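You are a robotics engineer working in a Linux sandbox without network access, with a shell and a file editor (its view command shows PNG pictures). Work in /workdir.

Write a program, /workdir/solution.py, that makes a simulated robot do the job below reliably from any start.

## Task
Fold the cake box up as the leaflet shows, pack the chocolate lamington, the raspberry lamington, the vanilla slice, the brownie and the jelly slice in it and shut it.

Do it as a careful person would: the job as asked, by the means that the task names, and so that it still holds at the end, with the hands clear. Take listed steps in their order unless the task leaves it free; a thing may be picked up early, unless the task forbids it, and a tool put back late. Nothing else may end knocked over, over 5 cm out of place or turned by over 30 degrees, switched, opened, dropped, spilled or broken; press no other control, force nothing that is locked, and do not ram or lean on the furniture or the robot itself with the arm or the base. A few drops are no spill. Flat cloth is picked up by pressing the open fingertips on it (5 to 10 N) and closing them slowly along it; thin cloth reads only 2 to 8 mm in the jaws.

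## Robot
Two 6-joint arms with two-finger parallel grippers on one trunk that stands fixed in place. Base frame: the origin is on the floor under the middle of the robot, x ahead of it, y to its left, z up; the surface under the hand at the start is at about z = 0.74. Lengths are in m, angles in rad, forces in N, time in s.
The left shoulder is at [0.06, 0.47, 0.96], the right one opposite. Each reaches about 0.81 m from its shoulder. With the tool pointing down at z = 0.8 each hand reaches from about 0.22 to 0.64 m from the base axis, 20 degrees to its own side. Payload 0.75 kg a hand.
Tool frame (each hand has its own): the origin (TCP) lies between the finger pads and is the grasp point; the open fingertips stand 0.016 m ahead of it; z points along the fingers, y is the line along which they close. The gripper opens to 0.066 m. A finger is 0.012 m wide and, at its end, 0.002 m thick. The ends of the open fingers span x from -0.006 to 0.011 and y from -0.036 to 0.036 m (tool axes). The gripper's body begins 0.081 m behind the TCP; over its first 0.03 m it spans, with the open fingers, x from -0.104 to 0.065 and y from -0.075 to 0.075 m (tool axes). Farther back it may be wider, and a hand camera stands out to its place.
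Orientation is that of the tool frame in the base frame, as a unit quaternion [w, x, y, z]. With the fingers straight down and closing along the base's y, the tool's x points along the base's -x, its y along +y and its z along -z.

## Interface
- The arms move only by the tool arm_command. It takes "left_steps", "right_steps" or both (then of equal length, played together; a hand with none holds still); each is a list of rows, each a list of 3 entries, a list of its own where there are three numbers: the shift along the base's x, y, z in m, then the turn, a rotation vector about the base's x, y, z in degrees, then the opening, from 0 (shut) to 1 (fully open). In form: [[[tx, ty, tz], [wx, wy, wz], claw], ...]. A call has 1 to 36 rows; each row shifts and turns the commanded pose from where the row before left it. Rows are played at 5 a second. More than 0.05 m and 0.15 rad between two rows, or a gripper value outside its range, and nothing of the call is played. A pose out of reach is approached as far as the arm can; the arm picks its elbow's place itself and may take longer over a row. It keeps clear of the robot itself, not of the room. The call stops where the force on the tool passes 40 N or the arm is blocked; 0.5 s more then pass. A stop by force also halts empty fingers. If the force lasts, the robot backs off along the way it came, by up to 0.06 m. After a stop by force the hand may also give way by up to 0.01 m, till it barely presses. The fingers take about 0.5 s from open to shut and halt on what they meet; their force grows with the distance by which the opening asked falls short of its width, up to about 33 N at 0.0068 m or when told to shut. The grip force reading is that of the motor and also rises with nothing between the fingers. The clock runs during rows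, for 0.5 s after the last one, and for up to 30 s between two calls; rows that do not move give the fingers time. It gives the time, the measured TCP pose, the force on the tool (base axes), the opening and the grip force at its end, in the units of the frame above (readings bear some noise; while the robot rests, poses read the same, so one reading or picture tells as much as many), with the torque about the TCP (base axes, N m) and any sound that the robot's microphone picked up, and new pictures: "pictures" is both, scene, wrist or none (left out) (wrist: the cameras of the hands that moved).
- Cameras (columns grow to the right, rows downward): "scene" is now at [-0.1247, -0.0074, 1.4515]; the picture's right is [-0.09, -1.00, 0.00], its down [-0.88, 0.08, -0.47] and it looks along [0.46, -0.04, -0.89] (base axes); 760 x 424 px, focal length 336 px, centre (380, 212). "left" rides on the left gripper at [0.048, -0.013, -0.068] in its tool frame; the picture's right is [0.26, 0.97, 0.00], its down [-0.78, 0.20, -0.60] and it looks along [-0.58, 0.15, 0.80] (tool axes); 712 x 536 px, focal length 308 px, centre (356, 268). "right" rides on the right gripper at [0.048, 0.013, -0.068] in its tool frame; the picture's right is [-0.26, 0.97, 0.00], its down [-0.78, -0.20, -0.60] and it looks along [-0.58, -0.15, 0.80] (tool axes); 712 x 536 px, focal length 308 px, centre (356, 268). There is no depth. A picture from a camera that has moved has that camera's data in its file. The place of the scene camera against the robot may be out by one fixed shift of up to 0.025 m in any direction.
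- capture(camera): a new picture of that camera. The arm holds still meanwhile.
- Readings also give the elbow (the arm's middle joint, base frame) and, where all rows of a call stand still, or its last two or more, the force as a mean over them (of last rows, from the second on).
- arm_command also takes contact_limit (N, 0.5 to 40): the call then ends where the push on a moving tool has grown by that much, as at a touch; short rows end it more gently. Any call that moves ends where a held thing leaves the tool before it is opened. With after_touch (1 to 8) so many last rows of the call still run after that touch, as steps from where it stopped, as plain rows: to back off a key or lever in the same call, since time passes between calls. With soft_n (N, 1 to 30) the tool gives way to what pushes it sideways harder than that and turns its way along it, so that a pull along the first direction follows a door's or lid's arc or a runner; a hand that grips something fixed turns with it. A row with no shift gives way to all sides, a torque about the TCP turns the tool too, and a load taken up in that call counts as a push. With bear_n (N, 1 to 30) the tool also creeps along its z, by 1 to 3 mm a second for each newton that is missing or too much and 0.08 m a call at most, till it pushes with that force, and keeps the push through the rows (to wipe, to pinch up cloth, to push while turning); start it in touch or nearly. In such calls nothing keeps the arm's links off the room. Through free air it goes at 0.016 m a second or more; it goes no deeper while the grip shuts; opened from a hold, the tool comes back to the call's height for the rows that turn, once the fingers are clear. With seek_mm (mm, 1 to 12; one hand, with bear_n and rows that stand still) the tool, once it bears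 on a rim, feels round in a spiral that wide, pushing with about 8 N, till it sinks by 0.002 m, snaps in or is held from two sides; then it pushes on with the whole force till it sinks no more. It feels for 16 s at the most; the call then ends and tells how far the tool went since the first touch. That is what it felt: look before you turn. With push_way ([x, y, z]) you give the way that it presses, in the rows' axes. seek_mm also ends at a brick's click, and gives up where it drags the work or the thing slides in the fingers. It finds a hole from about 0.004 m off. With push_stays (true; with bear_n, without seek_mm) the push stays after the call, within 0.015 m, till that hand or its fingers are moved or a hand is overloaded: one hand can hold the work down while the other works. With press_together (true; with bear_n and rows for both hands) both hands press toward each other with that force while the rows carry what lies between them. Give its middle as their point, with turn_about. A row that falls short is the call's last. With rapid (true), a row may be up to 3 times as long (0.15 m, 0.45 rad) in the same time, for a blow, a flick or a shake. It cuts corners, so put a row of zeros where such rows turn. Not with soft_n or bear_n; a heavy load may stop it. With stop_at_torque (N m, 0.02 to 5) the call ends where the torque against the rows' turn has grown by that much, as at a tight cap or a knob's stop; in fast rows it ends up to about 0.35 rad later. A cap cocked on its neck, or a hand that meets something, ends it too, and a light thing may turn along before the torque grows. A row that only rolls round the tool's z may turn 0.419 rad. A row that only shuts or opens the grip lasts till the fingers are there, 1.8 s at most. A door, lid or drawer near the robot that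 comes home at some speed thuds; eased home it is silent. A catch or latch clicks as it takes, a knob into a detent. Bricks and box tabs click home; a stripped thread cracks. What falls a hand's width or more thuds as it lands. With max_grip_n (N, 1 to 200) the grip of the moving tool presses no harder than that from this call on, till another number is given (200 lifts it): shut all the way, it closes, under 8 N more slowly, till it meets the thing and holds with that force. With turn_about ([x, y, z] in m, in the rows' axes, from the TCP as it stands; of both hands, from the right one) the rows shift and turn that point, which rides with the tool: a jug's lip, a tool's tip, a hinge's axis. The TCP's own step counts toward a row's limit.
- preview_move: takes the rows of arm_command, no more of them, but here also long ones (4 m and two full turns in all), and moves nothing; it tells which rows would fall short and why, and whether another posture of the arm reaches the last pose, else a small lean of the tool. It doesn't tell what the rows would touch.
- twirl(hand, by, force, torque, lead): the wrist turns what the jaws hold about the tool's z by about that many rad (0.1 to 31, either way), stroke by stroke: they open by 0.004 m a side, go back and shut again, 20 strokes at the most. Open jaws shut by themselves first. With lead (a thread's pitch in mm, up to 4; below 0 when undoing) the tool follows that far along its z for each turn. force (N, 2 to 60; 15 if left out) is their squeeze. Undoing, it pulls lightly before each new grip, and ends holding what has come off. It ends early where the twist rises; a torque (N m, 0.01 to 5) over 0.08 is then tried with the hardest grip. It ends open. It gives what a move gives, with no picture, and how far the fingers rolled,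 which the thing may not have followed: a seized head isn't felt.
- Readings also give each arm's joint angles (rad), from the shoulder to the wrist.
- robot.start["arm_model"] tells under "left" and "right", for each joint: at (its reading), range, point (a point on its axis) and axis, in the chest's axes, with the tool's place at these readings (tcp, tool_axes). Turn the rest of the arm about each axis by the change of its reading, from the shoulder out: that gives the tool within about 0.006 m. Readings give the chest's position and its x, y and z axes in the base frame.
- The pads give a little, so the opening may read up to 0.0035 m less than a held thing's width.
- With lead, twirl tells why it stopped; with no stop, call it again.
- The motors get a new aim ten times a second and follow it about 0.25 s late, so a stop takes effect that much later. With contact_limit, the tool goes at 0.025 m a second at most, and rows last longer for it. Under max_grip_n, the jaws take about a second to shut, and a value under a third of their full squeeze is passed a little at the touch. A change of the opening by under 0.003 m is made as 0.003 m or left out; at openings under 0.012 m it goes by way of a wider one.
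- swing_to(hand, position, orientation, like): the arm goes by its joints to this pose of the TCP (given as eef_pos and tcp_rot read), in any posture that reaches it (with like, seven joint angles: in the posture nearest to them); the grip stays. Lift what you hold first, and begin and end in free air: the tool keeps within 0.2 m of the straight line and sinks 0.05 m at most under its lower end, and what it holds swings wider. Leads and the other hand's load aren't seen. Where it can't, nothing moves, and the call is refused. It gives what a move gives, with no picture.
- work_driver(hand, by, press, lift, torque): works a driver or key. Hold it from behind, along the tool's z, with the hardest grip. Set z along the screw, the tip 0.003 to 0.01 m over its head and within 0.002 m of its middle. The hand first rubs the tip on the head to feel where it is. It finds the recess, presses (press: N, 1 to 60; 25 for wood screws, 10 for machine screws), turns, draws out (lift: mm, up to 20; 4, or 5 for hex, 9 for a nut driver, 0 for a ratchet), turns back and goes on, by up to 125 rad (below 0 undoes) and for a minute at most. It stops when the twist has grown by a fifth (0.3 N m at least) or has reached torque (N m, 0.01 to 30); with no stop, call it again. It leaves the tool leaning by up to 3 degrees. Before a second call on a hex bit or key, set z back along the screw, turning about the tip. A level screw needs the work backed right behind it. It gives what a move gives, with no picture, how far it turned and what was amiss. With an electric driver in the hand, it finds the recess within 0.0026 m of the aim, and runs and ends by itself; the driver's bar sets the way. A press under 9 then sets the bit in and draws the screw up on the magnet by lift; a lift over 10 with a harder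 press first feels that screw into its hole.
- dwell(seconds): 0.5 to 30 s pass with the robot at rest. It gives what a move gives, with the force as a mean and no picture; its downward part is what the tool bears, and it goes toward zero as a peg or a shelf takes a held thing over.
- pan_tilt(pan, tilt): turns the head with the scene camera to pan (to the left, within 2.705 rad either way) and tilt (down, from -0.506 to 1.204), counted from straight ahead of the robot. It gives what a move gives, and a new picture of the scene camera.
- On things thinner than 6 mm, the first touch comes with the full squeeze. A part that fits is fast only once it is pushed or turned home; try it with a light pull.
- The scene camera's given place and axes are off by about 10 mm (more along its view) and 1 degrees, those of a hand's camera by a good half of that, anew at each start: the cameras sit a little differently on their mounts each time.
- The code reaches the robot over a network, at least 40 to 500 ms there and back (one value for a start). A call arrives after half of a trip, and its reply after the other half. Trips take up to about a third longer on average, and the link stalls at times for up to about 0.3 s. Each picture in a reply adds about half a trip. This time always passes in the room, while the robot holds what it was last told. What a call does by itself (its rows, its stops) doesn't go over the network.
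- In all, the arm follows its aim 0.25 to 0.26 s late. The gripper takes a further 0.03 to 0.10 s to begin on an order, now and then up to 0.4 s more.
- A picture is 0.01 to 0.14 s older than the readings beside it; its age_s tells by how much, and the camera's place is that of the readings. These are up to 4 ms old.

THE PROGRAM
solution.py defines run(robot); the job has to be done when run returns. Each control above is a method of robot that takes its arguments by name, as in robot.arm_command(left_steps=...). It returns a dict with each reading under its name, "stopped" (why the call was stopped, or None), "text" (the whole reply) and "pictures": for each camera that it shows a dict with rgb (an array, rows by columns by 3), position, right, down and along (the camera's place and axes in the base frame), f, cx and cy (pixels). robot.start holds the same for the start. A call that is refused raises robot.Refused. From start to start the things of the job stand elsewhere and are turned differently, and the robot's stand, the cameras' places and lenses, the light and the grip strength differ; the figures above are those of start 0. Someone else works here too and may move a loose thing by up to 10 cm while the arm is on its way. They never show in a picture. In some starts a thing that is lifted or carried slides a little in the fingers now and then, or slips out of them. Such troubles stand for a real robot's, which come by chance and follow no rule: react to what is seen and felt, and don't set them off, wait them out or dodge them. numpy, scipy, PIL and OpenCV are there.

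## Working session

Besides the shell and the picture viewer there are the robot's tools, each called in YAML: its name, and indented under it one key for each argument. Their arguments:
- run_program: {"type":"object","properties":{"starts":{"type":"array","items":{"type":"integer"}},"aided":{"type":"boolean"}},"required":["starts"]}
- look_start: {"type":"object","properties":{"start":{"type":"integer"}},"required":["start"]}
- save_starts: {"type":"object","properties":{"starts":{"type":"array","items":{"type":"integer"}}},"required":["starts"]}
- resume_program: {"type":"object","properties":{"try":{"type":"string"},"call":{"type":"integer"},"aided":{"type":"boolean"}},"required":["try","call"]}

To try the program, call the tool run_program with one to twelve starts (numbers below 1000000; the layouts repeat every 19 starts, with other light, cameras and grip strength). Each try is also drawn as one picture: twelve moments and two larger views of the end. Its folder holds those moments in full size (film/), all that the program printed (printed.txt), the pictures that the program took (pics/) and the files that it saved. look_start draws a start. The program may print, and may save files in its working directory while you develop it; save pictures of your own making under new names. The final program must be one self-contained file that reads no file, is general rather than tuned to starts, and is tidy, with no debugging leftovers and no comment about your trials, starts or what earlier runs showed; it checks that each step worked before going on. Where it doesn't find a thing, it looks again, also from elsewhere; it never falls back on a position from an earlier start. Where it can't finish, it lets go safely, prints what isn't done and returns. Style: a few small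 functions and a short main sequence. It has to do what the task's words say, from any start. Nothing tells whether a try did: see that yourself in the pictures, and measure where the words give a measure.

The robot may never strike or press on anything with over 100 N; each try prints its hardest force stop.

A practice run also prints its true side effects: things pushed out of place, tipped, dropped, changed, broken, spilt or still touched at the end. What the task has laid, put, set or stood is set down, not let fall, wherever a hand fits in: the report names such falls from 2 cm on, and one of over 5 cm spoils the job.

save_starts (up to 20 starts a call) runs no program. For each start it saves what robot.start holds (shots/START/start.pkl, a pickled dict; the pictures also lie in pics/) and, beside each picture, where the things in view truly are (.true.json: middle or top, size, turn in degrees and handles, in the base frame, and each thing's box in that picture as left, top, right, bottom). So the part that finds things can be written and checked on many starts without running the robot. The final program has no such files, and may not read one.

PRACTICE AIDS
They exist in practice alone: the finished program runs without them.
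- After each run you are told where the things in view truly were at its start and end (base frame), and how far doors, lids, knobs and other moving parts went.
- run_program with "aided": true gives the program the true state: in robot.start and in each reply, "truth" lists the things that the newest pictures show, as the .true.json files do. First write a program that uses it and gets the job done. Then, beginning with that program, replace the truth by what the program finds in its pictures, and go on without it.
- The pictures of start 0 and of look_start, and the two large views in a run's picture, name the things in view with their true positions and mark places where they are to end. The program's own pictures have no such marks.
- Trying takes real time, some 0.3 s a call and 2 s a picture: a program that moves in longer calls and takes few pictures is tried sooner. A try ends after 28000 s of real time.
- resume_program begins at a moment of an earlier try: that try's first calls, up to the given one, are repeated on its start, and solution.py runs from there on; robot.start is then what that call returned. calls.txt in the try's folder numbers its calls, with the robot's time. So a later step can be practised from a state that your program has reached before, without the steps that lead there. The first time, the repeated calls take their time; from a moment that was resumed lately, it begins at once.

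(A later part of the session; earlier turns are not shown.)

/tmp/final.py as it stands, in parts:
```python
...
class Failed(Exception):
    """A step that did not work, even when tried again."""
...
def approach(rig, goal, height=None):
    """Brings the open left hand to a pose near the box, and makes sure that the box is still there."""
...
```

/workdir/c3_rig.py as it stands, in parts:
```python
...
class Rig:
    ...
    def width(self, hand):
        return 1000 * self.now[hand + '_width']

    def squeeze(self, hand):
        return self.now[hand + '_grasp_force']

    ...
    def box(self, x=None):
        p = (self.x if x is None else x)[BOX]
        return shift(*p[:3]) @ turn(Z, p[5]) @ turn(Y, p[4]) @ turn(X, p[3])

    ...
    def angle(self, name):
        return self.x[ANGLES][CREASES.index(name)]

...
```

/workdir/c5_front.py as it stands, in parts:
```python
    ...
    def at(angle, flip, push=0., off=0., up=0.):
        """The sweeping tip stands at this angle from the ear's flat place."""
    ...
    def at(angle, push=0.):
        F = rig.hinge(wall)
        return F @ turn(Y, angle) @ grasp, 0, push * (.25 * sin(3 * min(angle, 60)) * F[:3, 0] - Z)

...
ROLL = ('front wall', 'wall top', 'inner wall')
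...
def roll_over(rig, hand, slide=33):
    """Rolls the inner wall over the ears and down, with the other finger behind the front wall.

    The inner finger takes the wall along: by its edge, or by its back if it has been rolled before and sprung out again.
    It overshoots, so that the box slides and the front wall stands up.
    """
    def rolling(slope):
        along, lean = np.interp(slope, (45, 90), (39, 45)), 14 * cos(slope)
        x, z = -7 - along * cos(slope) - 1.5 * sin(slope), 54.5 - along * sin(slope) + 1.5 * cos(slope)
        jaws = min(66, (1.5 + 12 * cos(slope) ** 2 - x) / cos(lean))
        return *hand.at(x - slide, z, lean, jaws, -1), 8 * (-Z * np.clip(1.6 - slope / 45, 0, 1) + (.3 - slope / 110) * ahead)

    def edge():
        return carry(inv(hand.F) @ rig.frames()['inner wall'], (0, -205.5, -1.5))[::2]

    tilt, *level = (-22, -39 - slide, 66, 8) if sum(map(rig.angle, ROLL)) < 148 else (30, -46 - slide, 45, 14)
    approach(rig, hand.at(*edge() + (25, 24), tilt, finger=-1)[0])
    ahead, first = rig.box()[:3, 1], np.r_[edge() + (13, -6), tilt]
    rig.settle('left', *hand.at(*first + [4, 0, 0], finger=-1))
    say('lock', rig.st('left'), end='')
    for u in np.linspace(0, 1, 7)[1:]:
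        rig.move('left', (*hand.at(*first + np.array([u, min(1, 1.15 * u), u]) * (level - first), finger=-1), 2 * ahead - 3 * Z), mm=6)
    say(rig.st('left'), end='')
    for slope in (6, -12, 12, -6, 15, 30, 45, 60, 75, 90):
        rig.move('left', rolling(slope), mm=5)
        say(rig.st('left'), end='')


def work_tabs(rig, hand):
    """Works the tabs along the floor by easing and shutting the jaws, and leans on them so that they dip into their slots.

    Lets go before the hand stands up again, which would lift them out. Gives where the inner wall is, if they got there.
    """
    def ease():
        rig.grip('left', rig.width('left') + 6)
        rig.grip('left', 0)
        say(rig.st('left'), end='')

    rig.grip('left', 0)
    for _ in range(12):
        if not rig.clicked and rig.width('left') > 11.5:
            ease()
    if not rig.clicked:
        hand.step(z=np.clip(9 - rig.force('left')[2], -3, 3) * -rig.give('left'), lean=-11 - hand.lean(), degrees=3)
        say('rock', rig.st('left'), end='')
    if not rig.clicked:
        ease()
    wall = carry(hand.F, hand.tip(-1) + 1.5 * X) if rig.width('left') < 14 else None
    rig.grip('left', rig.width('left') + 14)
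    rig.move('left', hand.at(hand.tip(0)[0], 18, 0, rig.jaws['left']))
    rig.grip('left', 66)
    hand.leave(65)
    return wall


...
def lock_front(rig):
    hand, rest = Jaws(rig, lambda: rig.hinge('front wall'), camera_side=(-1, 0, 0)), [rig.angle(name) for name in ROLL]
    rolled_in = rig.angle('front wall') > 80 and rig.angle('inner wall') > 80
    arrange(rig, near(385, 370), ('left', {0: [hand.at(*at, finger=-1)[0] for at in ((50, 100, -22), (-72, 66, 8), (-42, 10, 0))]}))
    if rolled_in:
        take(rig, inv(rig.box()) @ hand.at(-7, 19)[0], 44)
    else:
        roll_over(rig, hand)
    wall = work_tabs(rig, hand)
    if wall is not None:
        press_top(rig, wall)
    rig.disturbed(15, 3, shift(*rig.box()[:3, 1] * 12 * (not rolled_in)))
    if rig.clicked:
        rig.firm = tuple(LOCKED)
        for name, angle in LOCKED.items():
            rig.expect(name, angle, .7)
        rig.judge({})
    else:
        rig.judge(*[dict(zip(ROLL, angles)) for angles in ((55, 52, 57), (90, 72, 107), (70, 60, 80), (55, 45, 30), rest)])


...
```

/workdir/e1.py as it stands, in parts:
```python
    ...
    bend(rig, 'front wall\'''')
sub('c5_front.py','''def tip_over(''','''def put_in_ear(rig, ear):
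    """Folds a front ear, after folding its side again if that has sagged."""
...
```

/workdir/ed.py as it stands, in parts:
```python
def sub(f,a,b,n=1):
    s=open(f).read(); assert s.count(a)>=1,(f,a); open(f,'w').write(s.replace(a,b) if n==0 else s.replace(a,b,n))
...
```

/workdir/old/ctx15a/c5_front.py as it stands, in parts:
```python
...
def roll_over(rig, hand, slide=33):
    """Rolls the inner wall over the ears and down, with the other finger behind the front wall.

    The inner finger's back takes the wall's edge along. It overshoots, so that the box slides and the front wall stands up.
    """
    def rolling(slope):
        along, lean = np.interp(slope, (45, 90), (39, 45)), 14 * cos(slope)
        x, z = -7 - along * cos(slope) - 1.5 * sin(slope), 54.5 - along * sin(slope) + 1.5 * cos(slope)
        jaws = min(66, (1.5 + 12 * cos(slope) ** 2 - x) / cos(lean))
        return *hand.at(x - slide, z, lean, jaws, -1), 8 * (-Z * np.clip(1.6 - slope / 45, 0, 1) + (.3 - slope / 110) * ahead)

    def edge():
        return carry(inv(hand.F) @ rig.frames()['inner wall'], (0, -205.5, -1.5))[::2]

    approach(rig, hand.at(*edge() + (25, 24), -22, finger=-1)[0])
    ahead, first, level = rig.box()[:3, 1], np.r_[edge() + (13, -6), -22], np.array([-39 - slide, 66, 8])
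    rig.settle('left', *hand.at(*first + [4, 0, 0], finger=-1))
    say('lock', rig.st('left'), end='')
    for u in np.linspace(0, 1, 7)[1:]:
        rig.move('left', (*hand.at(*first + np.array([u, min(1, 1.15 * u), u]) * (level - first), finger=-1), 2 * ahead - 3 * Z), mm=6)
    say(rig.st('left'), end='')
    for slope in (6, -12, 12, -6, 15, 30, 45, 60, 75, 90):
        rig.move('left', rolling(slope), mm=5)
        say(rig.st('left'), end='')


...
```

```bash
cd /workdir && cat c3_rig.py
```

```text
# ---------------------------------------------------------------- the arms

ROBOT_FRONT = 175
# Balls that cover the gripper with its cameras: x, y, z from the point between the fingertips, and radius.
HAND = np.array([(0, 0, -30, 30), (0, 50, -70, 22), (0, -50, -70, 22), (0, 55, -98, 25), (0, -55, -98, 25), (0, 0, -98, 25),
                 (38, 0, -87, 25), (-85, 0, -119, 30), (0, 0, -140, 42), (0, 0, -190, 42)])


def hand_balls(poses):
    return np.array([carry(T, HAND[:, :3]) for T in poses])


def steps(rows):
    """What arm_command takes to lead through these poses and openings."""
    moves = [gap(a[0] @ inv(TIPS), b[0] @ inv(TIPS)) for a, b in zip(rows, rows[1:])]
    return [[list(d[:3] / 1000), list(d[3:]), float(np.clip(jaws / 66, 0, 1))] for d, (_, jaws) in zip(moves, rows[1:])]


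class Arm:
    """Kinematics of one arm. Its poses are those of the point between the fingertips."""
    JOINTS = [0, 1, 3, 4, 5, 6]
    STIFFNESS = np.array([43, 265, 227, 10.4, 37, 10.4])    # N m for each rad

    def __init__(self, start, hand):
        model, chest = start['arm_model'][hand], 1000 * (np.array(start['chest position']) - TABLE_Z * Z)
        self.at, self.range = (np.degrees(model[key])[self.JOINTS] for key in ('at', 'range'))
        self.points = 1000 * np.array(model['point'])[self.JOINTS] + chest
        self.axes = np.array(model['axis'])[self.JOINTS]
        self.axes /= norm(self.axes, axis=1)[:, None]
        tool = Rotation.from_matrix(np.transpose(model['tool_axes'])).as_matrix()
        self.home = pose(tool, 1000 * np.array(model['tcp']) + chest) @ TIPS
        self.shoulder = self.points[1]
        self.range[2, 0] = 22       # a straighter elbow adds no reach

    def forward(self, q):
        """The pose at these joint angles, and how it shifts and turns with each degree of each joint."""
        T, axes, points = np.eye(4), [], []
        for axis, point, angle in zip(self.axes, self.points, q - self.at):
            axes.append(T[:3, :3] @ axis)
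            points.append(carry(T, point))
            T = T @ turn(axis, angle, point)
        T = T @ self.home
        return T, np.c_[np.radians(np.cross(axes, T[:3, 3] - np.array(points))), axes].T

    def inverse(self, goal, q):
        """Joint angles near q for this pose; where it is out of reach, for one close to it."""
        weight = np.array([1, 1, 1, 1.5, 1.5, 1.5])
        for _ in range(40):
            T, J = self.forward(q)
            J, e = J * weight[:, None], gap(T, goal) * weight
            step = np.linalg.solve(J.T @ J + (.002 + 1e-3 * e @ e) * np.eye(6), J.T @ e)
            q = q + step / max(1, abs(step).max() / 20)
            if abs(step).max() < .005:
                break
        return q

    def strain(self, q, push):
        """How far past q the joints must aim for the fingertips to push with this force."""
        return np.degrees(np.degrees(self.forward(q)[1][:3]).T @ push / 1000 / self.STIFFNESS)

    def drawn_in(self, T):
        """This pose, drawn toward the shoulder if the arm would be nearly stretched there."""
        d = carry(T, (-4, 0, -216)) - self.shoulder
        return shift(*d[:2] * min(0, np.sqrt(590 ** 2 - d[2] ** 2) / norm(d[:2]) - 1)) @ T

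    def posture(self, goal):
        """The elbow-up joint angles for a pose, with the wrist rolled as little as may be."""
        way = heading(goal[:3, 3] - self.shoulder)
        roll = (heading(-goal[:3, 0] + goal[:3, 2] * goal[2, 0] / (goal[2, 2] - 1)) - way + 180) % 360 - 180
        return self.inverse(goal, np.array([way * self.axes[0, 2], -10, 100, 0, 75, -roll * self.axes[0, 2]]))


# ---------------------------------------------------------------- what is known, and how it is kept up to date

# Places in the state: each arm's joint offsets and what is left of its error where it now is,
# the error of the scene camera, the box's pose (x, y, z, roll, pitch, yaw) and its crease angles.
OFFSET = {'left': slice(0, 6), 'right': slice(6, 12)}
LOCAL = {'left': slice(12, 18), 'right': slice(18, 24), 'scene': slice(24, 30)}
BOX, ANGLES, STATE = slice(30, 36), slice(36, 50), 50
FINENESS = 1 / np.array([.1, .1, .1, .08, .08, .08])
LOCAL_SPREAD = np.array([2, 2, 2.5, .5, .5, .5])


class Places(dict):
    """Where the board and the cakes stand. A cake that stands in the box goes along with it."""

    def __init__(self, box):
        super().__init__()
        self.box = box

    def __setitem__(self, name, place):
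        local = inv(self.box()) @ place
        boxed = (abs(local[:2, 3]) < 92).all()
        super().__setitem__(name, (boxed, local if boxed else place))

    def __getitem__(self, name):
        boxed, place = super().__getitem__(name)
        return self.box() @ place if boxed else place


class Rig:
    """The robot together with a Kalman filter over its own errors and the state of the box."""

    def __init__(self, robot):
        self.robot, self.now, self.solved = robot, dict(robot.start), {}
        self.arms = {hand: Arm(robot.start, hand) for hand in OFFSET}
        self.x = np.zeros(STATE)
        self.P = np.diag(np.r_[[2.5] * 12, LOCAL_SPREAD, LOCAL_SPREAD, [15] * 3, [1.2] * 3, [.05] * 20] ** 2)
        self.aim = {hand: self.reading(hand) for hand in OFFSET}        # where the motors were told to go
        self.trim = {hand: np.zeros(6) for hand in OFFSET}              # what the aim needs on top to get there
        self.going = {hand: np.zeros(6) for hand in OFFSET}             # which way each joint last moved
        self.jaws = {hand: 66. for hand in OFFSET}
        self.mount, self.views, self.places = {}, [], Places(self.box)  # hand cameras, scene pictures, cakes and board
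        self.clicked, self.firm = False, ()                             # the tabs, and the creases that they hold

    # readings

    def call(self, control, **arguments):
        self.now.update(getattr(self.robot, control)(**arguments))
        self.clicked |= bool(re.search('heard:.*click', self.now['text']))

    def joints(self, hand):
        """The joint angles, steadied by the finer reading of the tool's pose."""
        key = (*self.now[hand + '_eef_pos'], *self.now[hand + '_tcp_rot'])
        if key not in self.solved:
            rough = np.degrees(self.now[hand + '_joint angles'])[Arm.JOINTS]
            T, J = self.arms[hand].forward(rough)
            J, e = J * FINENESS[:, None], gap(T, self.reading(hand)) * FINENESS
            self.solved[key] = rough + np.linalg.solve(J.T @ J + 150 * np.eye(6), J.T @ e)
        return self.solved[key]

    def reading(self, hand):
        R = Rotation.from_quat(np.roll(self.now[hand + '_tcp_rot'], -1)).as_matrix()
        return pose(R, 1000 * (np.array(self.now[hand + '_eef_pos']) - TABLE_Z * Z)) @ TIPS

    def tool(self, hand, x=None):
        x = self.x if x is None else x
        return nudge(self.arms[hand].forward(self.joints(hand) + x[OFFSET[hand]])[0], x[LOCAL[hand]])

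    def width(self, hand):
        return 1000 * self.now[hand + '_width']

    def squeeze(self, hand):
        return self.now[hand + '_grasp_force']

    def force(self, hand):
        return np.array(self.now[hand + '_force'])

    def give(self, hand):
        """About how many mm the arm yields to each newton that it presses down with."""
        return norm((self.tool(hand)[:3, 3] - self.arms[hand].shoulder)[:2]) ** 2 / 4e5

    # the box

    def box(self, x=None):
        p = (self.x if x is None else x)[BOX]
        return shift(*p[:3]) @ turn(Z, p[5]) @ turn(Y, p[4]) @ turn(X, p[3])

    def frames(self, x=None):
        return panel_frames(self.box(x), (self.x if x is None else x)[ANGLES])

    def bent(self, angles):
        """The panels' frames if these creases stood at other angles."""
        return panel_frames(self.box(), [angles.get(name, self.angle(name)) for name in CREASES])

    def hinge(self, name):
        return self.frames()[PANELS[name][0]] @ flat_hinge(name)

    def angle(self, name):
        return self.x[ANGLES][CREASES.index(name)]

    def outline(self):
        """Points along all edges of the box."""
        return np.concatenate([carry(T, EDGE_POINT[EDGE_PANEL == i][::8]) for i, T in enumerate(self.frames().values())])

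    @property
    def ceiling(self):
        """The height at which a hand clears the box."""
        return max(110., self.outline()[:, 2].max() + 42)

    def forget(self, i, value, spread):
        self.P[i, :] = self.P[:, i] = 0
        self.x[i], self.P[i, i] = value, spread ** 2

    def expect(self, name, angle, spread):
        self.forget(ANGLES.start + CREASES.index(name), angle, spread)

    def disturbed(self, mm=8., degrees=3., moved=np.eye(4)):
        """The box has been handled: moved on the table as given, and by about so much more."""
        T = moved @ self.box()
        self.x[BOX][[0, 1, 5]] = T[0, 3], T[1, 3], heading(T[:3, 0])
        self.P[BOX, BOX] += np.diag([mm, mm, 0, 0, 0, degrees]) ** 2

    # looking

    def capture(self, camera):
        self.call('capture', camera=camera)
        picture = Picture(self.now['pictures'][camera])
        picture.name = camera
        if camera != 'scene' and camera not in self.mount:
            self.mount[camera] = camera_mount(picture, inv(self.reading(camera)) @ picture.given, self.width(camera))
        return picture

    def camera(self, picture, x=None):
        x = self.x if x is None else x
        if picture.name == 'scene':
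            return nudge(picture.given, x[LOCAL['scene']])
        return self.tool(picture.name, x) @ self.mount[picture.name]

    def sensitivity(self, picture, x, panels, P, n):
        """How many pixels each model point moves along n for a unit of each state."""
        camera, frames, name = self.camera(picture, x), self.frames(x), picture.name
        d = (P - camera[:3, 3]) @ camera[:3, :3]
        G = picture.f / d[:, 2:] * np.c_[n, -(n * d[:, :2]).sum(1) / d[:, 2]] @ camera[:3, :3].T

        def rigid(centre):
            return np.c_[G, np.radians(np.cross(P - centre, G))]

        J = np.zeros((len(P), STATE))
        J[:, LOCAL[name]] = -rigid((camera if name == 'scene' else self.tool(name, x))[:3, 3])
        if name != 'scene':
            J[:, OFFSET[name]] = J[:, LOCAL[name]] @ self.arms[name].forward(self.joints(name))[1]
        J[:, BOX] = rigid(x[BOX][:3])
        J[:, BOX][:, 3:] = J[:, BOX][:, 3:] @ turn(Z, x[BOX][5])[:3, :3]
        for i, crease in enumerate(CREASES):
            H = frames[crease] @ flat_hinge(crease)
            J[:, ANGLES.start + i] = -rigid(H[:3, 3])[:, 3:] @ H[:3, 1] * MOVES_WITH[panels, i]
        return J

    def fit(self, picture):
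        """Fits the model's edges to those in a picture."""
        x, prior = self.x, inv(self.P)
        for reach in (40, 25, 25, 15, 10, 6, 4, 4):
            panels, P, uv, n, inner = picture.edge_points(self.camera(picture, x), self.frames(x))
            offset, seen = picture.find_edges(uv, n, reach)
            offset[inner], seen[inner] = picture.find_seams(uv[inner], n[inner], reach)
            seen[inner] &= reach <= (15 if picture.near else 6)
            J, offset = self.sensitivity(picture, x, panels[seen], P[seen], n[seen]), offset[seen]
            step, spread = np.zeros(STATE), max(1, reach / 6)
            for _ in range(6):
                weight = .15 / (spread ** 2 + (offset - J @ step) ** 2)
                information = prior + J.T @ (J * weight[:, None])
                step = np.linalg.solve(information, J.T @ (weight * offset) - prior @ (x - self.x))
            x = x + step
        self.x, self.P = x, inv(information)

    def agreement(self, picture, frames=None):
        """Share of the picture's card and table near the model's outline that is as the model has it."""
        mask = picture.silhouette(self.camera(picture), frames or self.frames())
        band = np.ones((25, 25) if picture.near else (11, 11))
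        near = cv2.dilate(mask, band) > 0
        wrong = np.maximum(0, picture.card * (1 - 2. * mask))[near].sum()
        return 1 - wrong / (abs(picture.card[near & (cv2.erode(mask, band) == 0)]).sum() + (10000 if picture.near else 1500))

    def support(self, picture):
        """How many of the model's edge points the picture bears out, less those that it belies."""
        _, _, uv, n, inner = picture.edge_points(self.camera(picture), self.frames())
        inside, outside = (sample(picture.card, uv + k * n * (1 + picture.near)) for k in (-1.5, 1.5))
        return np.where(inner, np.clip(4 * sample(picture.busy, uv) - 1.2, -1, 1), np.minimum(inside, -outside)).sum()

    def search(self, picture):
        """Finds the box anew in a scene picture, by trying its outline all over the table."""
        camera, (x, y, yaw), found = self.camera(picture), self.x[BOX][[0, 1, 5]], []
        uv = picture.project(camera, np.mgrid[-650:651:5, -650:651:5, 0:1][..., 0].transpose(1, 2, 0) + (x, y, 0))[0]
        card = sample(np.pad(picture.card[1:-1, 1:-1], 1), uv).astype(np.float32)
        for turned in yaw + np.arange(-48, 49, 6):
            mask = picture.silhouette(camera, panel_frames(shift(x, y) @ turn(Z, turned), self.x[ANGLES]))
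            shape = sample(mask, uv[45:-45, 45:-45], 0).astype(np.float32)
            match = cv2.matchTemplate(card, 2 * shape - cv2.dilate(shape, np.ones((11, 11))), cv2.TM_CCORR)
            i, j = np.unravel_index(match.argmax(), match.shape)
            found.append((match[i, j], x + 5 * (i - 45), y + 5 * (j - 45), turned))
        for i, value, spread in zip((0, 1, 5), max(found)[1:], (25, 25, 5)):
            self.forget(BOX.start + i, value, spread)
        self.fit(picture)

    def look(self, camera, load=None):
        """Takes a picture and brings the model up to date with it. The load, given by its corners, is not part of the box."""
        picture, before = self.capture(camera), (self.x.copy(), self.P.copy())
        if load is not None:
            picture.hide(self.camera(picture), load)
        self.disturbed(1, .3)
        self.fit(picture)
        if camera == 'scene' and self.agreement(picture) < .88:
            self.x, self.P = before
            self.search(picture)
        self.note(picture)
        if self.agreement(picture) < .7:
            self.x, self.P = before
            self.rethink(picture)
            raise Astray
        return picture

    def rethink(self, picture):
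        """Tries each crease at other angles, in case a single one is why the model does not fit a hand's picture."""
        options = [(self.agreement(picture, self.bent({name: angle})), name, angle)
                   for name in CREASES if picture.near and name not in self.firm for angle in range(0, 101, 10)]
        if options and max(options)[0] > .86:
            say('rethink', max(options))
            self.expect(*max(options)[1:], 6)
            self.fit(picture)

    def judge(self, *outcomes, hand='left'):
        """Finds out by looking which of these sets of crease angles has come about. The first is the likeliest."""
        pictures, results = [self.capture('scene'), self.capture(hand)], []
        self.disturbed()
        self.P[ANGLES, ANGLES] += np.diag([0 if name in self.firm else 16 if self.angle(name) > 20 else 1 for name in CREASES])
        x, P = self.x, self.P
        for outcome in outcomes:
            self.x, self.P = x.copy(), P.copy()
            for name, angle in outcome.items():
                self.expect(name, angle, 6)
            for picture in pictures:
                self.fit(picture)
            score = sum(self.support(picture) + 300 * self.agreement(picture) for picture in pictures)
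            results.append((score + 6 * (not results), self.x, self.P))
        _, self.x, self.P = max(results, key=lambda result: result[0])
        say('judge', *[f"{r[0]:.0f}:{','.join(f'{r[1][ANGLES][CREASES.index(c)]:.0f}' for c in o)}" for r, o in zip(results, outcomes)])
        self.note(*pictures)
        if min(map(self.agreement, pictures)) < .7:
            raise Astray

    # moving

    def motors(self, hand, goal, q):
        """The angles near q that the motors must read for the fingertips to be at goal."""
        offset = self.x[OFFSET[hand]]
        return self.arms[hand].inverse(nudge(goal, -self.x[LOCAL[hand]]), q + offset) - offset

    def lead(self, hand, angles):
        """Poses to aim at for these joint angles: each joint trails its aim by its friction."""
        arm, last, poses = self.arms[hand], self.joints(hand), []
        for q in angles:
            reach = norm((arm.forward(q)[0][:3, 3] - arm.shoulder)[:2])
            self.going[hand], last = np.clip(self.going[hand] + (q - last) / .15, -1, 1), q
            poses.append(arm.forward(q + self.going[hand] * [.1, .33 + reach / 1200, .3, .1, .1, .1])[0])
        return poses

    def rows(self, hand, way, mm, degrees):
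        """The aim and the opening before and after each row, on a way through (pose as read, opening) waypoints."""
        rows = [(self.aim[hand], self.jaws[hand])]
        for T, jaws in way:
            last, was = rows[-1]
            d = gap(last, nudge(T, self.trim[hand]))
            n = int(max(norm(d[:3]) / mm, norm(d[3:]) / degrees) - .01) + 1
            rows += [(nudge(last, u * d), was + u * (jaws - was)) for u in np.arange(1, n + 1) / n]
        return rows

    def play(self, ways, mm=10., degrees=4., **options):
        """Moves one or both hands through waypoints as read. Tells whether they got through unhindered."""
        rows = {hand: self.rows(hand, way, mm, degrees) for hand, way in ways.items()}
        count, before = max(map(len, rows.values())), {hand: self.joints(hand) for hand in ways}
        rows = {hand: r + r[-1:] * (count - len(r)) for hand, r in rows.items()}
        for first in range(0, count - 1, 36):
            self.call('arm_command', **{h + '_steps': steps(r[first:first + 37]) for h, r in rows.items()}, **options)
            short = re.search(r'out of reach.*?row (\d+).*?short by ([\d.]+) m and ([\d.]+) rad', self.now['text'])
            hindered = bool(self.now['stopped']) or 'out of reach' in self.now['text']
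            if hindered:
                break
        for hand in ways:
            self.aim[hand], self.jaws[hand] = rows[hand][-1]
            if short and not self.now['stopped']:
                asked = rows[hand][first + int(short[1])][0]
                d, most = gap(asked, self.reading(hand)).reshape(2, 3), (1000 * float(short[2]), np.degrees(float(short[3])))
                self.aim[hand] = nudge(asked, (d.T * np.minimum(1, most / (norm(d, axis=1) + 1e-9))).T.ravel())
            elif hindered:
                self.aim[hand], self.trim[hand] = self.reading(hand), np.zeros(6)
            kept, i = np.exp(-norm(self.joints(hand) - before[hand]) / 60), LOCAL[hand]
            self.x[i] *= kept
            self.P[i, :] *= kept
            self.P[:, i] *= kept
            self.P[i, i] += np.diag((1.02 - kept ** 2) * LOCAL_SPREAD ** 2)
        return not hindered

    def solve(self, hand, poses):
        angles = [self.joints(hand)]
        for goal in poses:
            angles.append(self.motors(hand, goal, angles[-1]))
        return angles[1:]

    def margin(self, hand, poses, floor=-30.):
        """By how much the joints keep inside their ranges and the hand off the robot; below 0 if out of reach."""
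        arm = self.arms[hand]
        x, _, z = (hand_balls(poses) - HAND[:, 3:]).T
        q, least = None, (x - ROBOT_FRONT + np.clip(z - 190, 0, 30)).min()
        for goal in poses:
            if least < floor:
                break
            q = self.motors(hand, goal, arm.posture(goal) if q is None else q)
            missed = norm(gap(arm.forward(q + self.x[OFFSET[hand]])[0], nudge(goal, -self.x[LOCAL[hand]])))
            least = min(least, *(q - arm.range[:, 0]), *(arm.range[:, 1] - q), q[4] - 15, 180 if missed < 1 else -missed)
        return least

    def as_read(self, hand, way):
        poses, jaws, pushes = zip(*[(*waypoint, 0 * Z)[:3] for waypoint in way])
        angles = [q + self.arms[hand].strain(q, push) for q, push in zip(self.solve(hand, poses), pushes)]
        return list(zip(self.lead(hand, angles), jaws))

    def move(self, hand, *way, **options):
        """Moves a hand through waypoints: (pose, opening), or (pose, opening, force to push with).

        Where a push proves too hard, it goes on from there with a lighter one.
        """
        for _ in range(3):
            if self.play({hand: self.as_read(hand, way)}, **options):
                return True
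            if all(len(waypoint) < 3 for waypoint in way):
                break
            reached = np.argmin([norm(gap(self.tool(hand), T)) + abs(jaws - self.width(hand)) for T, jaws, *_ in way])
            way = [(T, jaws, *[.65 * f for f in push]) for T, jaws, *push in way[reached:]]
        return False

    def wait(self, seconds):
        self.call('dwell', seconds=max(.5, seconds))

    def grip(self, hand, jaws, newtons=200):
        self.jaws[hand] = jaws
        self.play({hand: [(nudge(self.aim[hand], -self.trim[hand]), jaws)]}, max_grip_n=newtons)

    def settle(self, hand, goal, jaws, tolerance=1., tries=3):
        """Goes to a pose in free air and corrects what the soft joints fall short of it."""
        if not self.move(hand, (goal, jaws), mm=15):
            return False
        for _ in range(tries):
            error = gap(self.tool(hand), goal)
            say(error, end='', level=2)
            if norm(error[:3]) < tolerance and norm(error[3:]) < tolerance:
                break
            self.trim[hand] = np.clip(self.trim[hand] + error, -15, 15)
            self.move(hand, (goal, jaws))
        say(gap(self.tool(hand), goal), level=2)
        return norm(gap(self.tool(hand), goal)[:3]) < 5

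    def press(self, hand, goal, jaws, newtons):
        """Presses the fingertips down at this pose till the motors bear about this force. Gives the push that does it."""
        asked = newtons - 22
        for _ in range(6):
            self.move(hand, (goal, jaws, -asked * Z), mm=5)
            missing = newtons - self.force(hand)[2]
            if missing < 2.5:
                break
            asked += min(.8 * missing, 12)
        return asked

    def unwind(self, hand):
        """Lifts a hand whose wrist is straight or bent back, and swings it by its joints into the usual posture."""
        arm, q = self.arms[hand], self.joints(hand)
        self.play({hand: [(arm.forward(q - u * np.array([0, 20, 10, 0, 0, 0]))[0], self.jaws[hand]) for u in np.linspace(0, 1, 6)]}, 30, 8)
        goal = arm.drawn_in(shift(*self.reading(hand)[:2, 3], self.ceiling + 100) @ DOWN)
        T, like = goal @ inv(TIPS), np.insert(np.radians(arm.posture(goal)), 2, 0)
        self.call('swing_to', hand=hand, position=list(T[:3, 3] / 1000 + TABLE_Z * Z), like=list(like),
                  orientation=list(np.roll(Rotation.from_matrix(T[:3, :3]).as_quat(), 1)))
        self.aim[hand], self.trim[hand] = goal, np.zeros(6)

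    def travel(self, hand, goal, jaws=66., height=None):
        """Goes to a pose by way of a safe height, turning the joints evenly."""
        arm = self.arms[hand]
        for _ in range(3):
            if self.joints(hand)[4] < 12:
                self.unwind(hand)
            up, over = (arm.drawn_in(shift(z=max(0, (height or self.ceiling) - T[2, 3])) @ T) for T in (self.tool(hand), goal))
            q0, q1 = self.motors(hand, up, self.joints(hand)), self.motors(hand, over, arm.posture(over))
            a, b = (arm.forward(q)[0][:3, 3] for q in (q0, q1))
            angles = [q0]
            for u in np.linspace(0, 1, int(abs(q1 - q0).max() // 7) + 2)[1:]:
                q = q0 + u * (q1 - q0)
                angles.append(arm.inverse(arm.drawn_in(pose(arm.forward(q)[0][:3, :3], a + u * (b - a))), q))
            poses = self.lead(hand, angles + [self.motors(hand, goal, q1)])
            self.trim[hand] *= [.5, .5, 1, .5, .5, .5]
            way = [(T, jaws if i else self.jaws[hand]) for i, T in enumerate(poses)]
            if self.play({hand: way}, 35, 8, **({'max_grip_n': 200} if jaws else {})) or norm(gap(self.tool(hand), goal)) < 25:
                return
        raise Failed(f'the way of the {hand} hand is blocked')

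    def park(self, hand):
        rest = shift(340, 600 if hand == 'left' else -450, 260) @ DOWN
        if norm(gap(self.tool(hand), rest)) > 50:
            self.travel(hand, rest, height=max(self.ceiling, 200))
```

```bash
cd /workdir && mkdir -p old/ctx16a && cp c*.py old/ctx16a/ && cat > /tmp/e.py <<'EOF'
from ed import *
f='c5_front.py'
sub(f,"""    The inner finger takes the wall along: by its edge, or by its back if it has been rolled before and sprung out again.
    It overshoots, so that the box slides and the front wall stands up.
""","""    The inner finger's back takes the wall's edge along. It overshoots, so that the box slides and the front wall stands up.
""")
sub(f,"""    tilt, *level = (-22, -39 - slide, 66, 8) if sum(map(rig.angle, ROLL)) < 148 else (30, -46 - slide, 45, 14)
    approach(rig, hand.at(*edge() + (25, 24), tilt, finger=-1)[0])
    ahead, first = rig.box()[:3, 1], np.r_[edge() + (13, -6), tilt]
""","""    approach(rig, hand.at(*edge() + (25, 24), -22, finger=-1)[0])
    ahead, first, level = rig.box()[:3, 1], np.r_[edge() + (13, -6), -22], np.array([-39 - slide, 66, 8])
""")
sub(f,"""    rolled_in = rig.angle('front wall') > 80 and rig.angle('inner wall') > 80
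""","""    rolled_in = rig.angle('front wall') > 80 and rig.angle('inner wall') > 80
    if sum(rest) > 150 and not rolled_in:
        raise Failed('the front wall has sprung out of its slots')
""")
sub(f,"if rig.width('left') < 14 else None","if 7 < rig.width('left') < 14 else None")
sub('c3_rig.py',"""    def squeeze(self, hand):
        return self.now[hand + '_grasp_force']

""","")
EOF
PYTHONPATH=/workdir python3 /tmp/e.py; cat dev.py; cat exp_full.py; cat mk.py; cat fin.py
```

```text
# ================================================================ development only
import pickle, base64, time
np.set_printoptions(precision=1, suppress=True, linewidth=200)
SHORT = dict(zip(CREASES, 'RS LS RFE LFE RBE LBE FW WT IW BW LID FL RW LW'.split()))
KEEP = ('clicked', 'x', 'P', 'aim', 'trim', 'going', 'jaws', 'mount', 'firm')


class Spy:
    def __init__(s, robot, n0, T):
        s.r, s.n, s.T, s.start, s.Refused, s.log, s.rig = robot, n0, T, robot.start, robot.Refused, {}, None
        s.take(robot.start)

    def take(s, r):
        for t in r.get('truth', []): s.T[t['name']] = t

    def __getattr__(s, name):
        def call(**k):
            if s.rig: s.rig.snap()
            r = getattr(s.r, name)(**k); s.n += 1; s.take(r)
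            for l in r['text'].split('\n'):
                if l.strip() and not l.startswith(('taken', 'time_s', 'left_', 'right_', 'chest', 'head pan', 'left joints allow', 'right joints allow', 'stops so far', 'picture')):
                    say(f'  [{s.n}] ' + l.replace('hand out of reach, approached as far as the arm can', 'OOR')[:120])
            return r
        return call


class Dev(Rig):
    def __init__(s, robot):
        st = pickle.loads(base64.b64decode(RESUME)) if RESUME else None
        spy = Spy(robot, st['n'] if st else 0, st['T'] if st else {})
        s.looks = []; s.seen = {}
        if st:
            spy.start = {**st['now'], **robot.start, 'arm_model': st['now']['arm_model'], 'chest position': st['now']['chest position']}
        super().__init__(spy); spy.rig = s; s.spy = spy
        if st:
            old = st['state'].pop('places'); s.__dict__.update(st['state']); s.__dict__.pop('ceiling', 0)
            for k, v in old.items(): s.places[k] = v
            for n, data in st.get('views', {}).items():
                p = Picture({**data, 'rgb': cv2.imdecode(data['rgb'], 1)}); p.name = 'scene'; p.n = n; s.views.append(p); s.seen[n] = data

    def snap(s):
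        extra = {k: v for k, v in s.__dict__.items() if k in KEEP or k in getattr(Rig, 'MORE', ())}
        extra['places'] = {k: s.places[k] for k in s.places}
        now = {k: v for k, v in s.now.items() if k not in ('pictures', 'truth', 'text')}
        now.update({k: s.spy.start[k] for k in ('arm_model', 'chest position')})
        s.spy.log[s.spy.n] = pickle.dumps(dict(n=s.spy.n, T=s.spy.T, now=now, state=extra, vn=[getattr(p, 'n', None) for p in s.views]))

    def play(s, *a, **k):
        s.snap(); keep = s.spy.rig; s.spy.rig = None
        try: return super().play(*a, **k)
        finally: s.spy.rig = keep

    def truth(s):
        T = s.spy.T
        if 'cake box' not in T: return np.r_[s.x[BOX][:3], s.x[BOX][5]], s.x[ANGLES]
        b = T['cake box']
        return np.r_[1000 * (np.array(b['centre']) - [0, 0, .7415]), b['yaw']], np.array([T.get('cake box ' + c, {'now': 0})['now'] for c in CREASES])

    def A(s):
        a, last = s.truth()[1], getattr(s, 'shown', np.zeros(14)); new = abs(a - last) > 1.5; s.shown = np.where(new, a, last)
        return ' '.join(f'{SHORT[c]}={v:.0f}' for c, v, n in zip(CREASES, a, new) if n)

    def st(s, hand, F=None, k=0):
        F = s.box() if F is None else F; p = carry(inv(F) @ s.tool(hand), [0, k * s.width(hand) / 2, 0]); f = F[:3, :3].T @ s.force(hand)
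        b = s.truth()[0]; d = carry(inv(s.box()), b[:3])
        return (f' [{s.spy.n}]({p[0]:.0f},{p[1]:.0f},{p[2]:.0f} w{s.width(hand):.0f} g{s.squeeze(hand):.0f} F{f[0]:.0f},{f[1]:.0f},{f[2]:.0f}'
                f' b{d[0]:.0f},{d[1]:.0f},{b[2]:.0f} y{b[3] - s.x[BOX][5]:.0f} {s.A()})')

    def capture(s, camera):
        p = super().capture(camera); p.n = s.spy.n
        if camera == 'scene': s.seen[p.n] = p.data = {**s.now['pictures'][camera], 'rgb': cv2.imencode('.jpg', s.now['pictures'][camera]['rgb'], [1, 95])[1]}
        s.looks.append(dict(n=s.spy.n, camera=camera, x=s.x.copy(), P=s.P.copy(), mount=dict(s.mount), now={k: v for k, v in s.now.items() if k not in ('text', 'truth')}, T=dict(s.spy.T)))
        s.looks[-1]['now']['pictures'] = {camera: {k: v for k, v in s.now['pictures'][camera].items() if k != 'rgb'}}
        return p

    def note(s, *pictures):
        b, a = s.truth(); d = carry(inv(s.box()), b[:3]); e = s.x[ANGLES]
        say(f' <{s.spy.n}', *[f'{p.name[0]}{s.agreement(p):.2f}' for p in pictures], f'b{d[0]:.0f},{d[1]:.0f} y{b[3] - s.x[BOX][5]:.0f}',
            *[f'{SHORT[c]}={t:.0f}~{v:.0f}' for c, t, v in zip(CREASES, a, e) if abs(t - v) > 3.5 or len(pictures) > 1 and max(abs(t), abs(v)) > 3.5 and c not in s.firm], end='>')
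        for p in pictures:
            im = np.ascontiguousarray(np.clip(p.rgb[..., ::-1], 0, 255).astype(np.uint8))
            _, _, uv, _, inner = p.edge_points(s.camera(p), s.frames())
            for u, i in zip(uv, inner): cv2.circle(im, tuple(np.round(u).astype(int)), int(p.near), (255, 0, 0) if i else (255, 0, 255), -1)
            cv2.imwrite(f'see_{p.n:03d}_{p.name}.jpg', im)

    def done(s):
        s.snap(); pickle.dump({n: s.seen[n] for n in {k for b in s.spy.log.values() for k in pickle.loads(b)['vn']} if n in s.seen}, open('views.pkl', 'wb')); pickle.dump(s.spy.log, open('states.pkl', 'wb')); pickle.dump((s.spy.start['arm_model'], s.looks), open('looks.pkl', 'wb'))


LEVEL, LOG = 1, None
def say(*a, level=1, **k):
    if level <= LEVEL: print(*a, **k, file=LOG, flush=True)


def run(robot):
    global LOG
    LOG = open('log.txt', 'w')
    rig = Dev(robot); t0 = time.time(); print(time.strftime('%X'))
    try: trial(rig)
    except Failed as e: print('FAILED', e)
    finally: rig.done(); rig.shown = np.zeros(14); print(rig.A(), 'real', round(time.time() - t0), 'cpu', round(time.process_time()), 'calls', rig.spy.n)


def cakes(rig):
    b = rig.truth()[0]; B = inv(shift(*b[:3]) @ turn(Z, b[3]))
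    for n in SLOTS:
        t = rig.spy.T.get(n)
        if t: say('\n   ', n[:5], carry(B, 1000 * (np.array(t['centre']) - [0, 0, .74])), round(t['yaw'] - b[3]), 'est err', rig.places[n][:2, 3] - 1000 * np.array(t['centre'][:2]), end='')
    say()

def trial(rig):
    if not RESUME: begin(rig)
    if not rig.firm: fold_sides(rig); fold_front(rig)
    if 'brownie' not in rig.places: fold_back(rig)
    fill(rig); cakes(rig); close(rig); print('DONE')
# usage: mk.py [run start call]   builds solution.py for experiments (optionally with the state of an earlier try)
import sys,glob,pickle,base64,os
st=''
if len(sys.argv)>3:
    d=f'runs/{int(sys.argv[1]):03d}_start{sys.argv[2]}'; S=pickle.loads(pickle.load(open(d+'/states.pkl','rb'))[int(sys.argv[3])])
    if os.path.exists(d+'/views.pkl'): V=pickle.load(open(d+'/views.pkl','rb')); S['views']={n:V[n] for n in S['vn']}
    st=base64.b64encode(pickle.dumps(S)).decode(); print(d)
s=''.join(open(f).read() for f in sorted(glob.glob('c[0-9]_*.py')))
open('solution.py','w').write(s+f'\nRESUME={st!r}\n'+open('dev.py').read()+open('exp.py').read())
import solution
# builds the clean solution.py from the c*.py parts
import ast, glob, re, sys
src = ''.join(open(f).read() for f in sorted(glob.glob('c[0-9]_*.py')))
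drop = set()
for node in ast.walk(ast.parse(src)):
    if isinstance(node, ast.Expr) and isinstance(node.value, ast.Call):
        f = node.value.func
        if getattr(f, 'id', '') == 'say' or getattr(f, 'attr', '') == 'note':
            drop |= set(range(node.lineno - 1, node.end_lineno))
src = ''.join(l for i, l in enumerate(src.splitlines(True)) if i not in drop)
src = src.replace('for n in range(12):\n        hand.step(lean=-(1.5 if n == 0', 'for n in range(12):\n        hand.step(lean=-(1.5 if n == 0')
tree = ast.parse(src)
assert not re.search(r'\bsay\b|\.st\(|\.spy|\.note\(', src)
names = [n.name for n in ast.walk(tree) if isinstance(n, (ast.FunctionDef, ast.ClassDef))]
names += [t.id for n in tree.body if isinstance(n, ast.Assign) for t in ast.walk(n.targets[0]) if isinstance(t, ast.Name)]
print('unused:', [n for n in names if len(re.findall(r'\b' + n + r'\b', src)) < 2 and n not in ('run',)])
for fn in ast.walk(tree):
    if isinstance(fn, ast.FunctionDef):
        st = {n.id for n in ast.walk(fn) if isinstance(n, ast.Name) and isinstance(n.ctx, ast.Store)}
        ld = {n.id for n in ast.walk(fn) if isinstance(n, ast.Name) and isinstance(n.ctx, ast.Load)}
        u = (st | {a.arg for a in fn.args.args}) - ld - {'_', 'self'}
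        if u: print('unused locals', fn.name, u)
print('long lines:', sum(len(l) > 140 for l in src.splitlines()), 'lines:', src.count('\n'))
open(sys.argv[1] if len(sys.argv) > 1 else 'solution.py', 'w').write(src)
```

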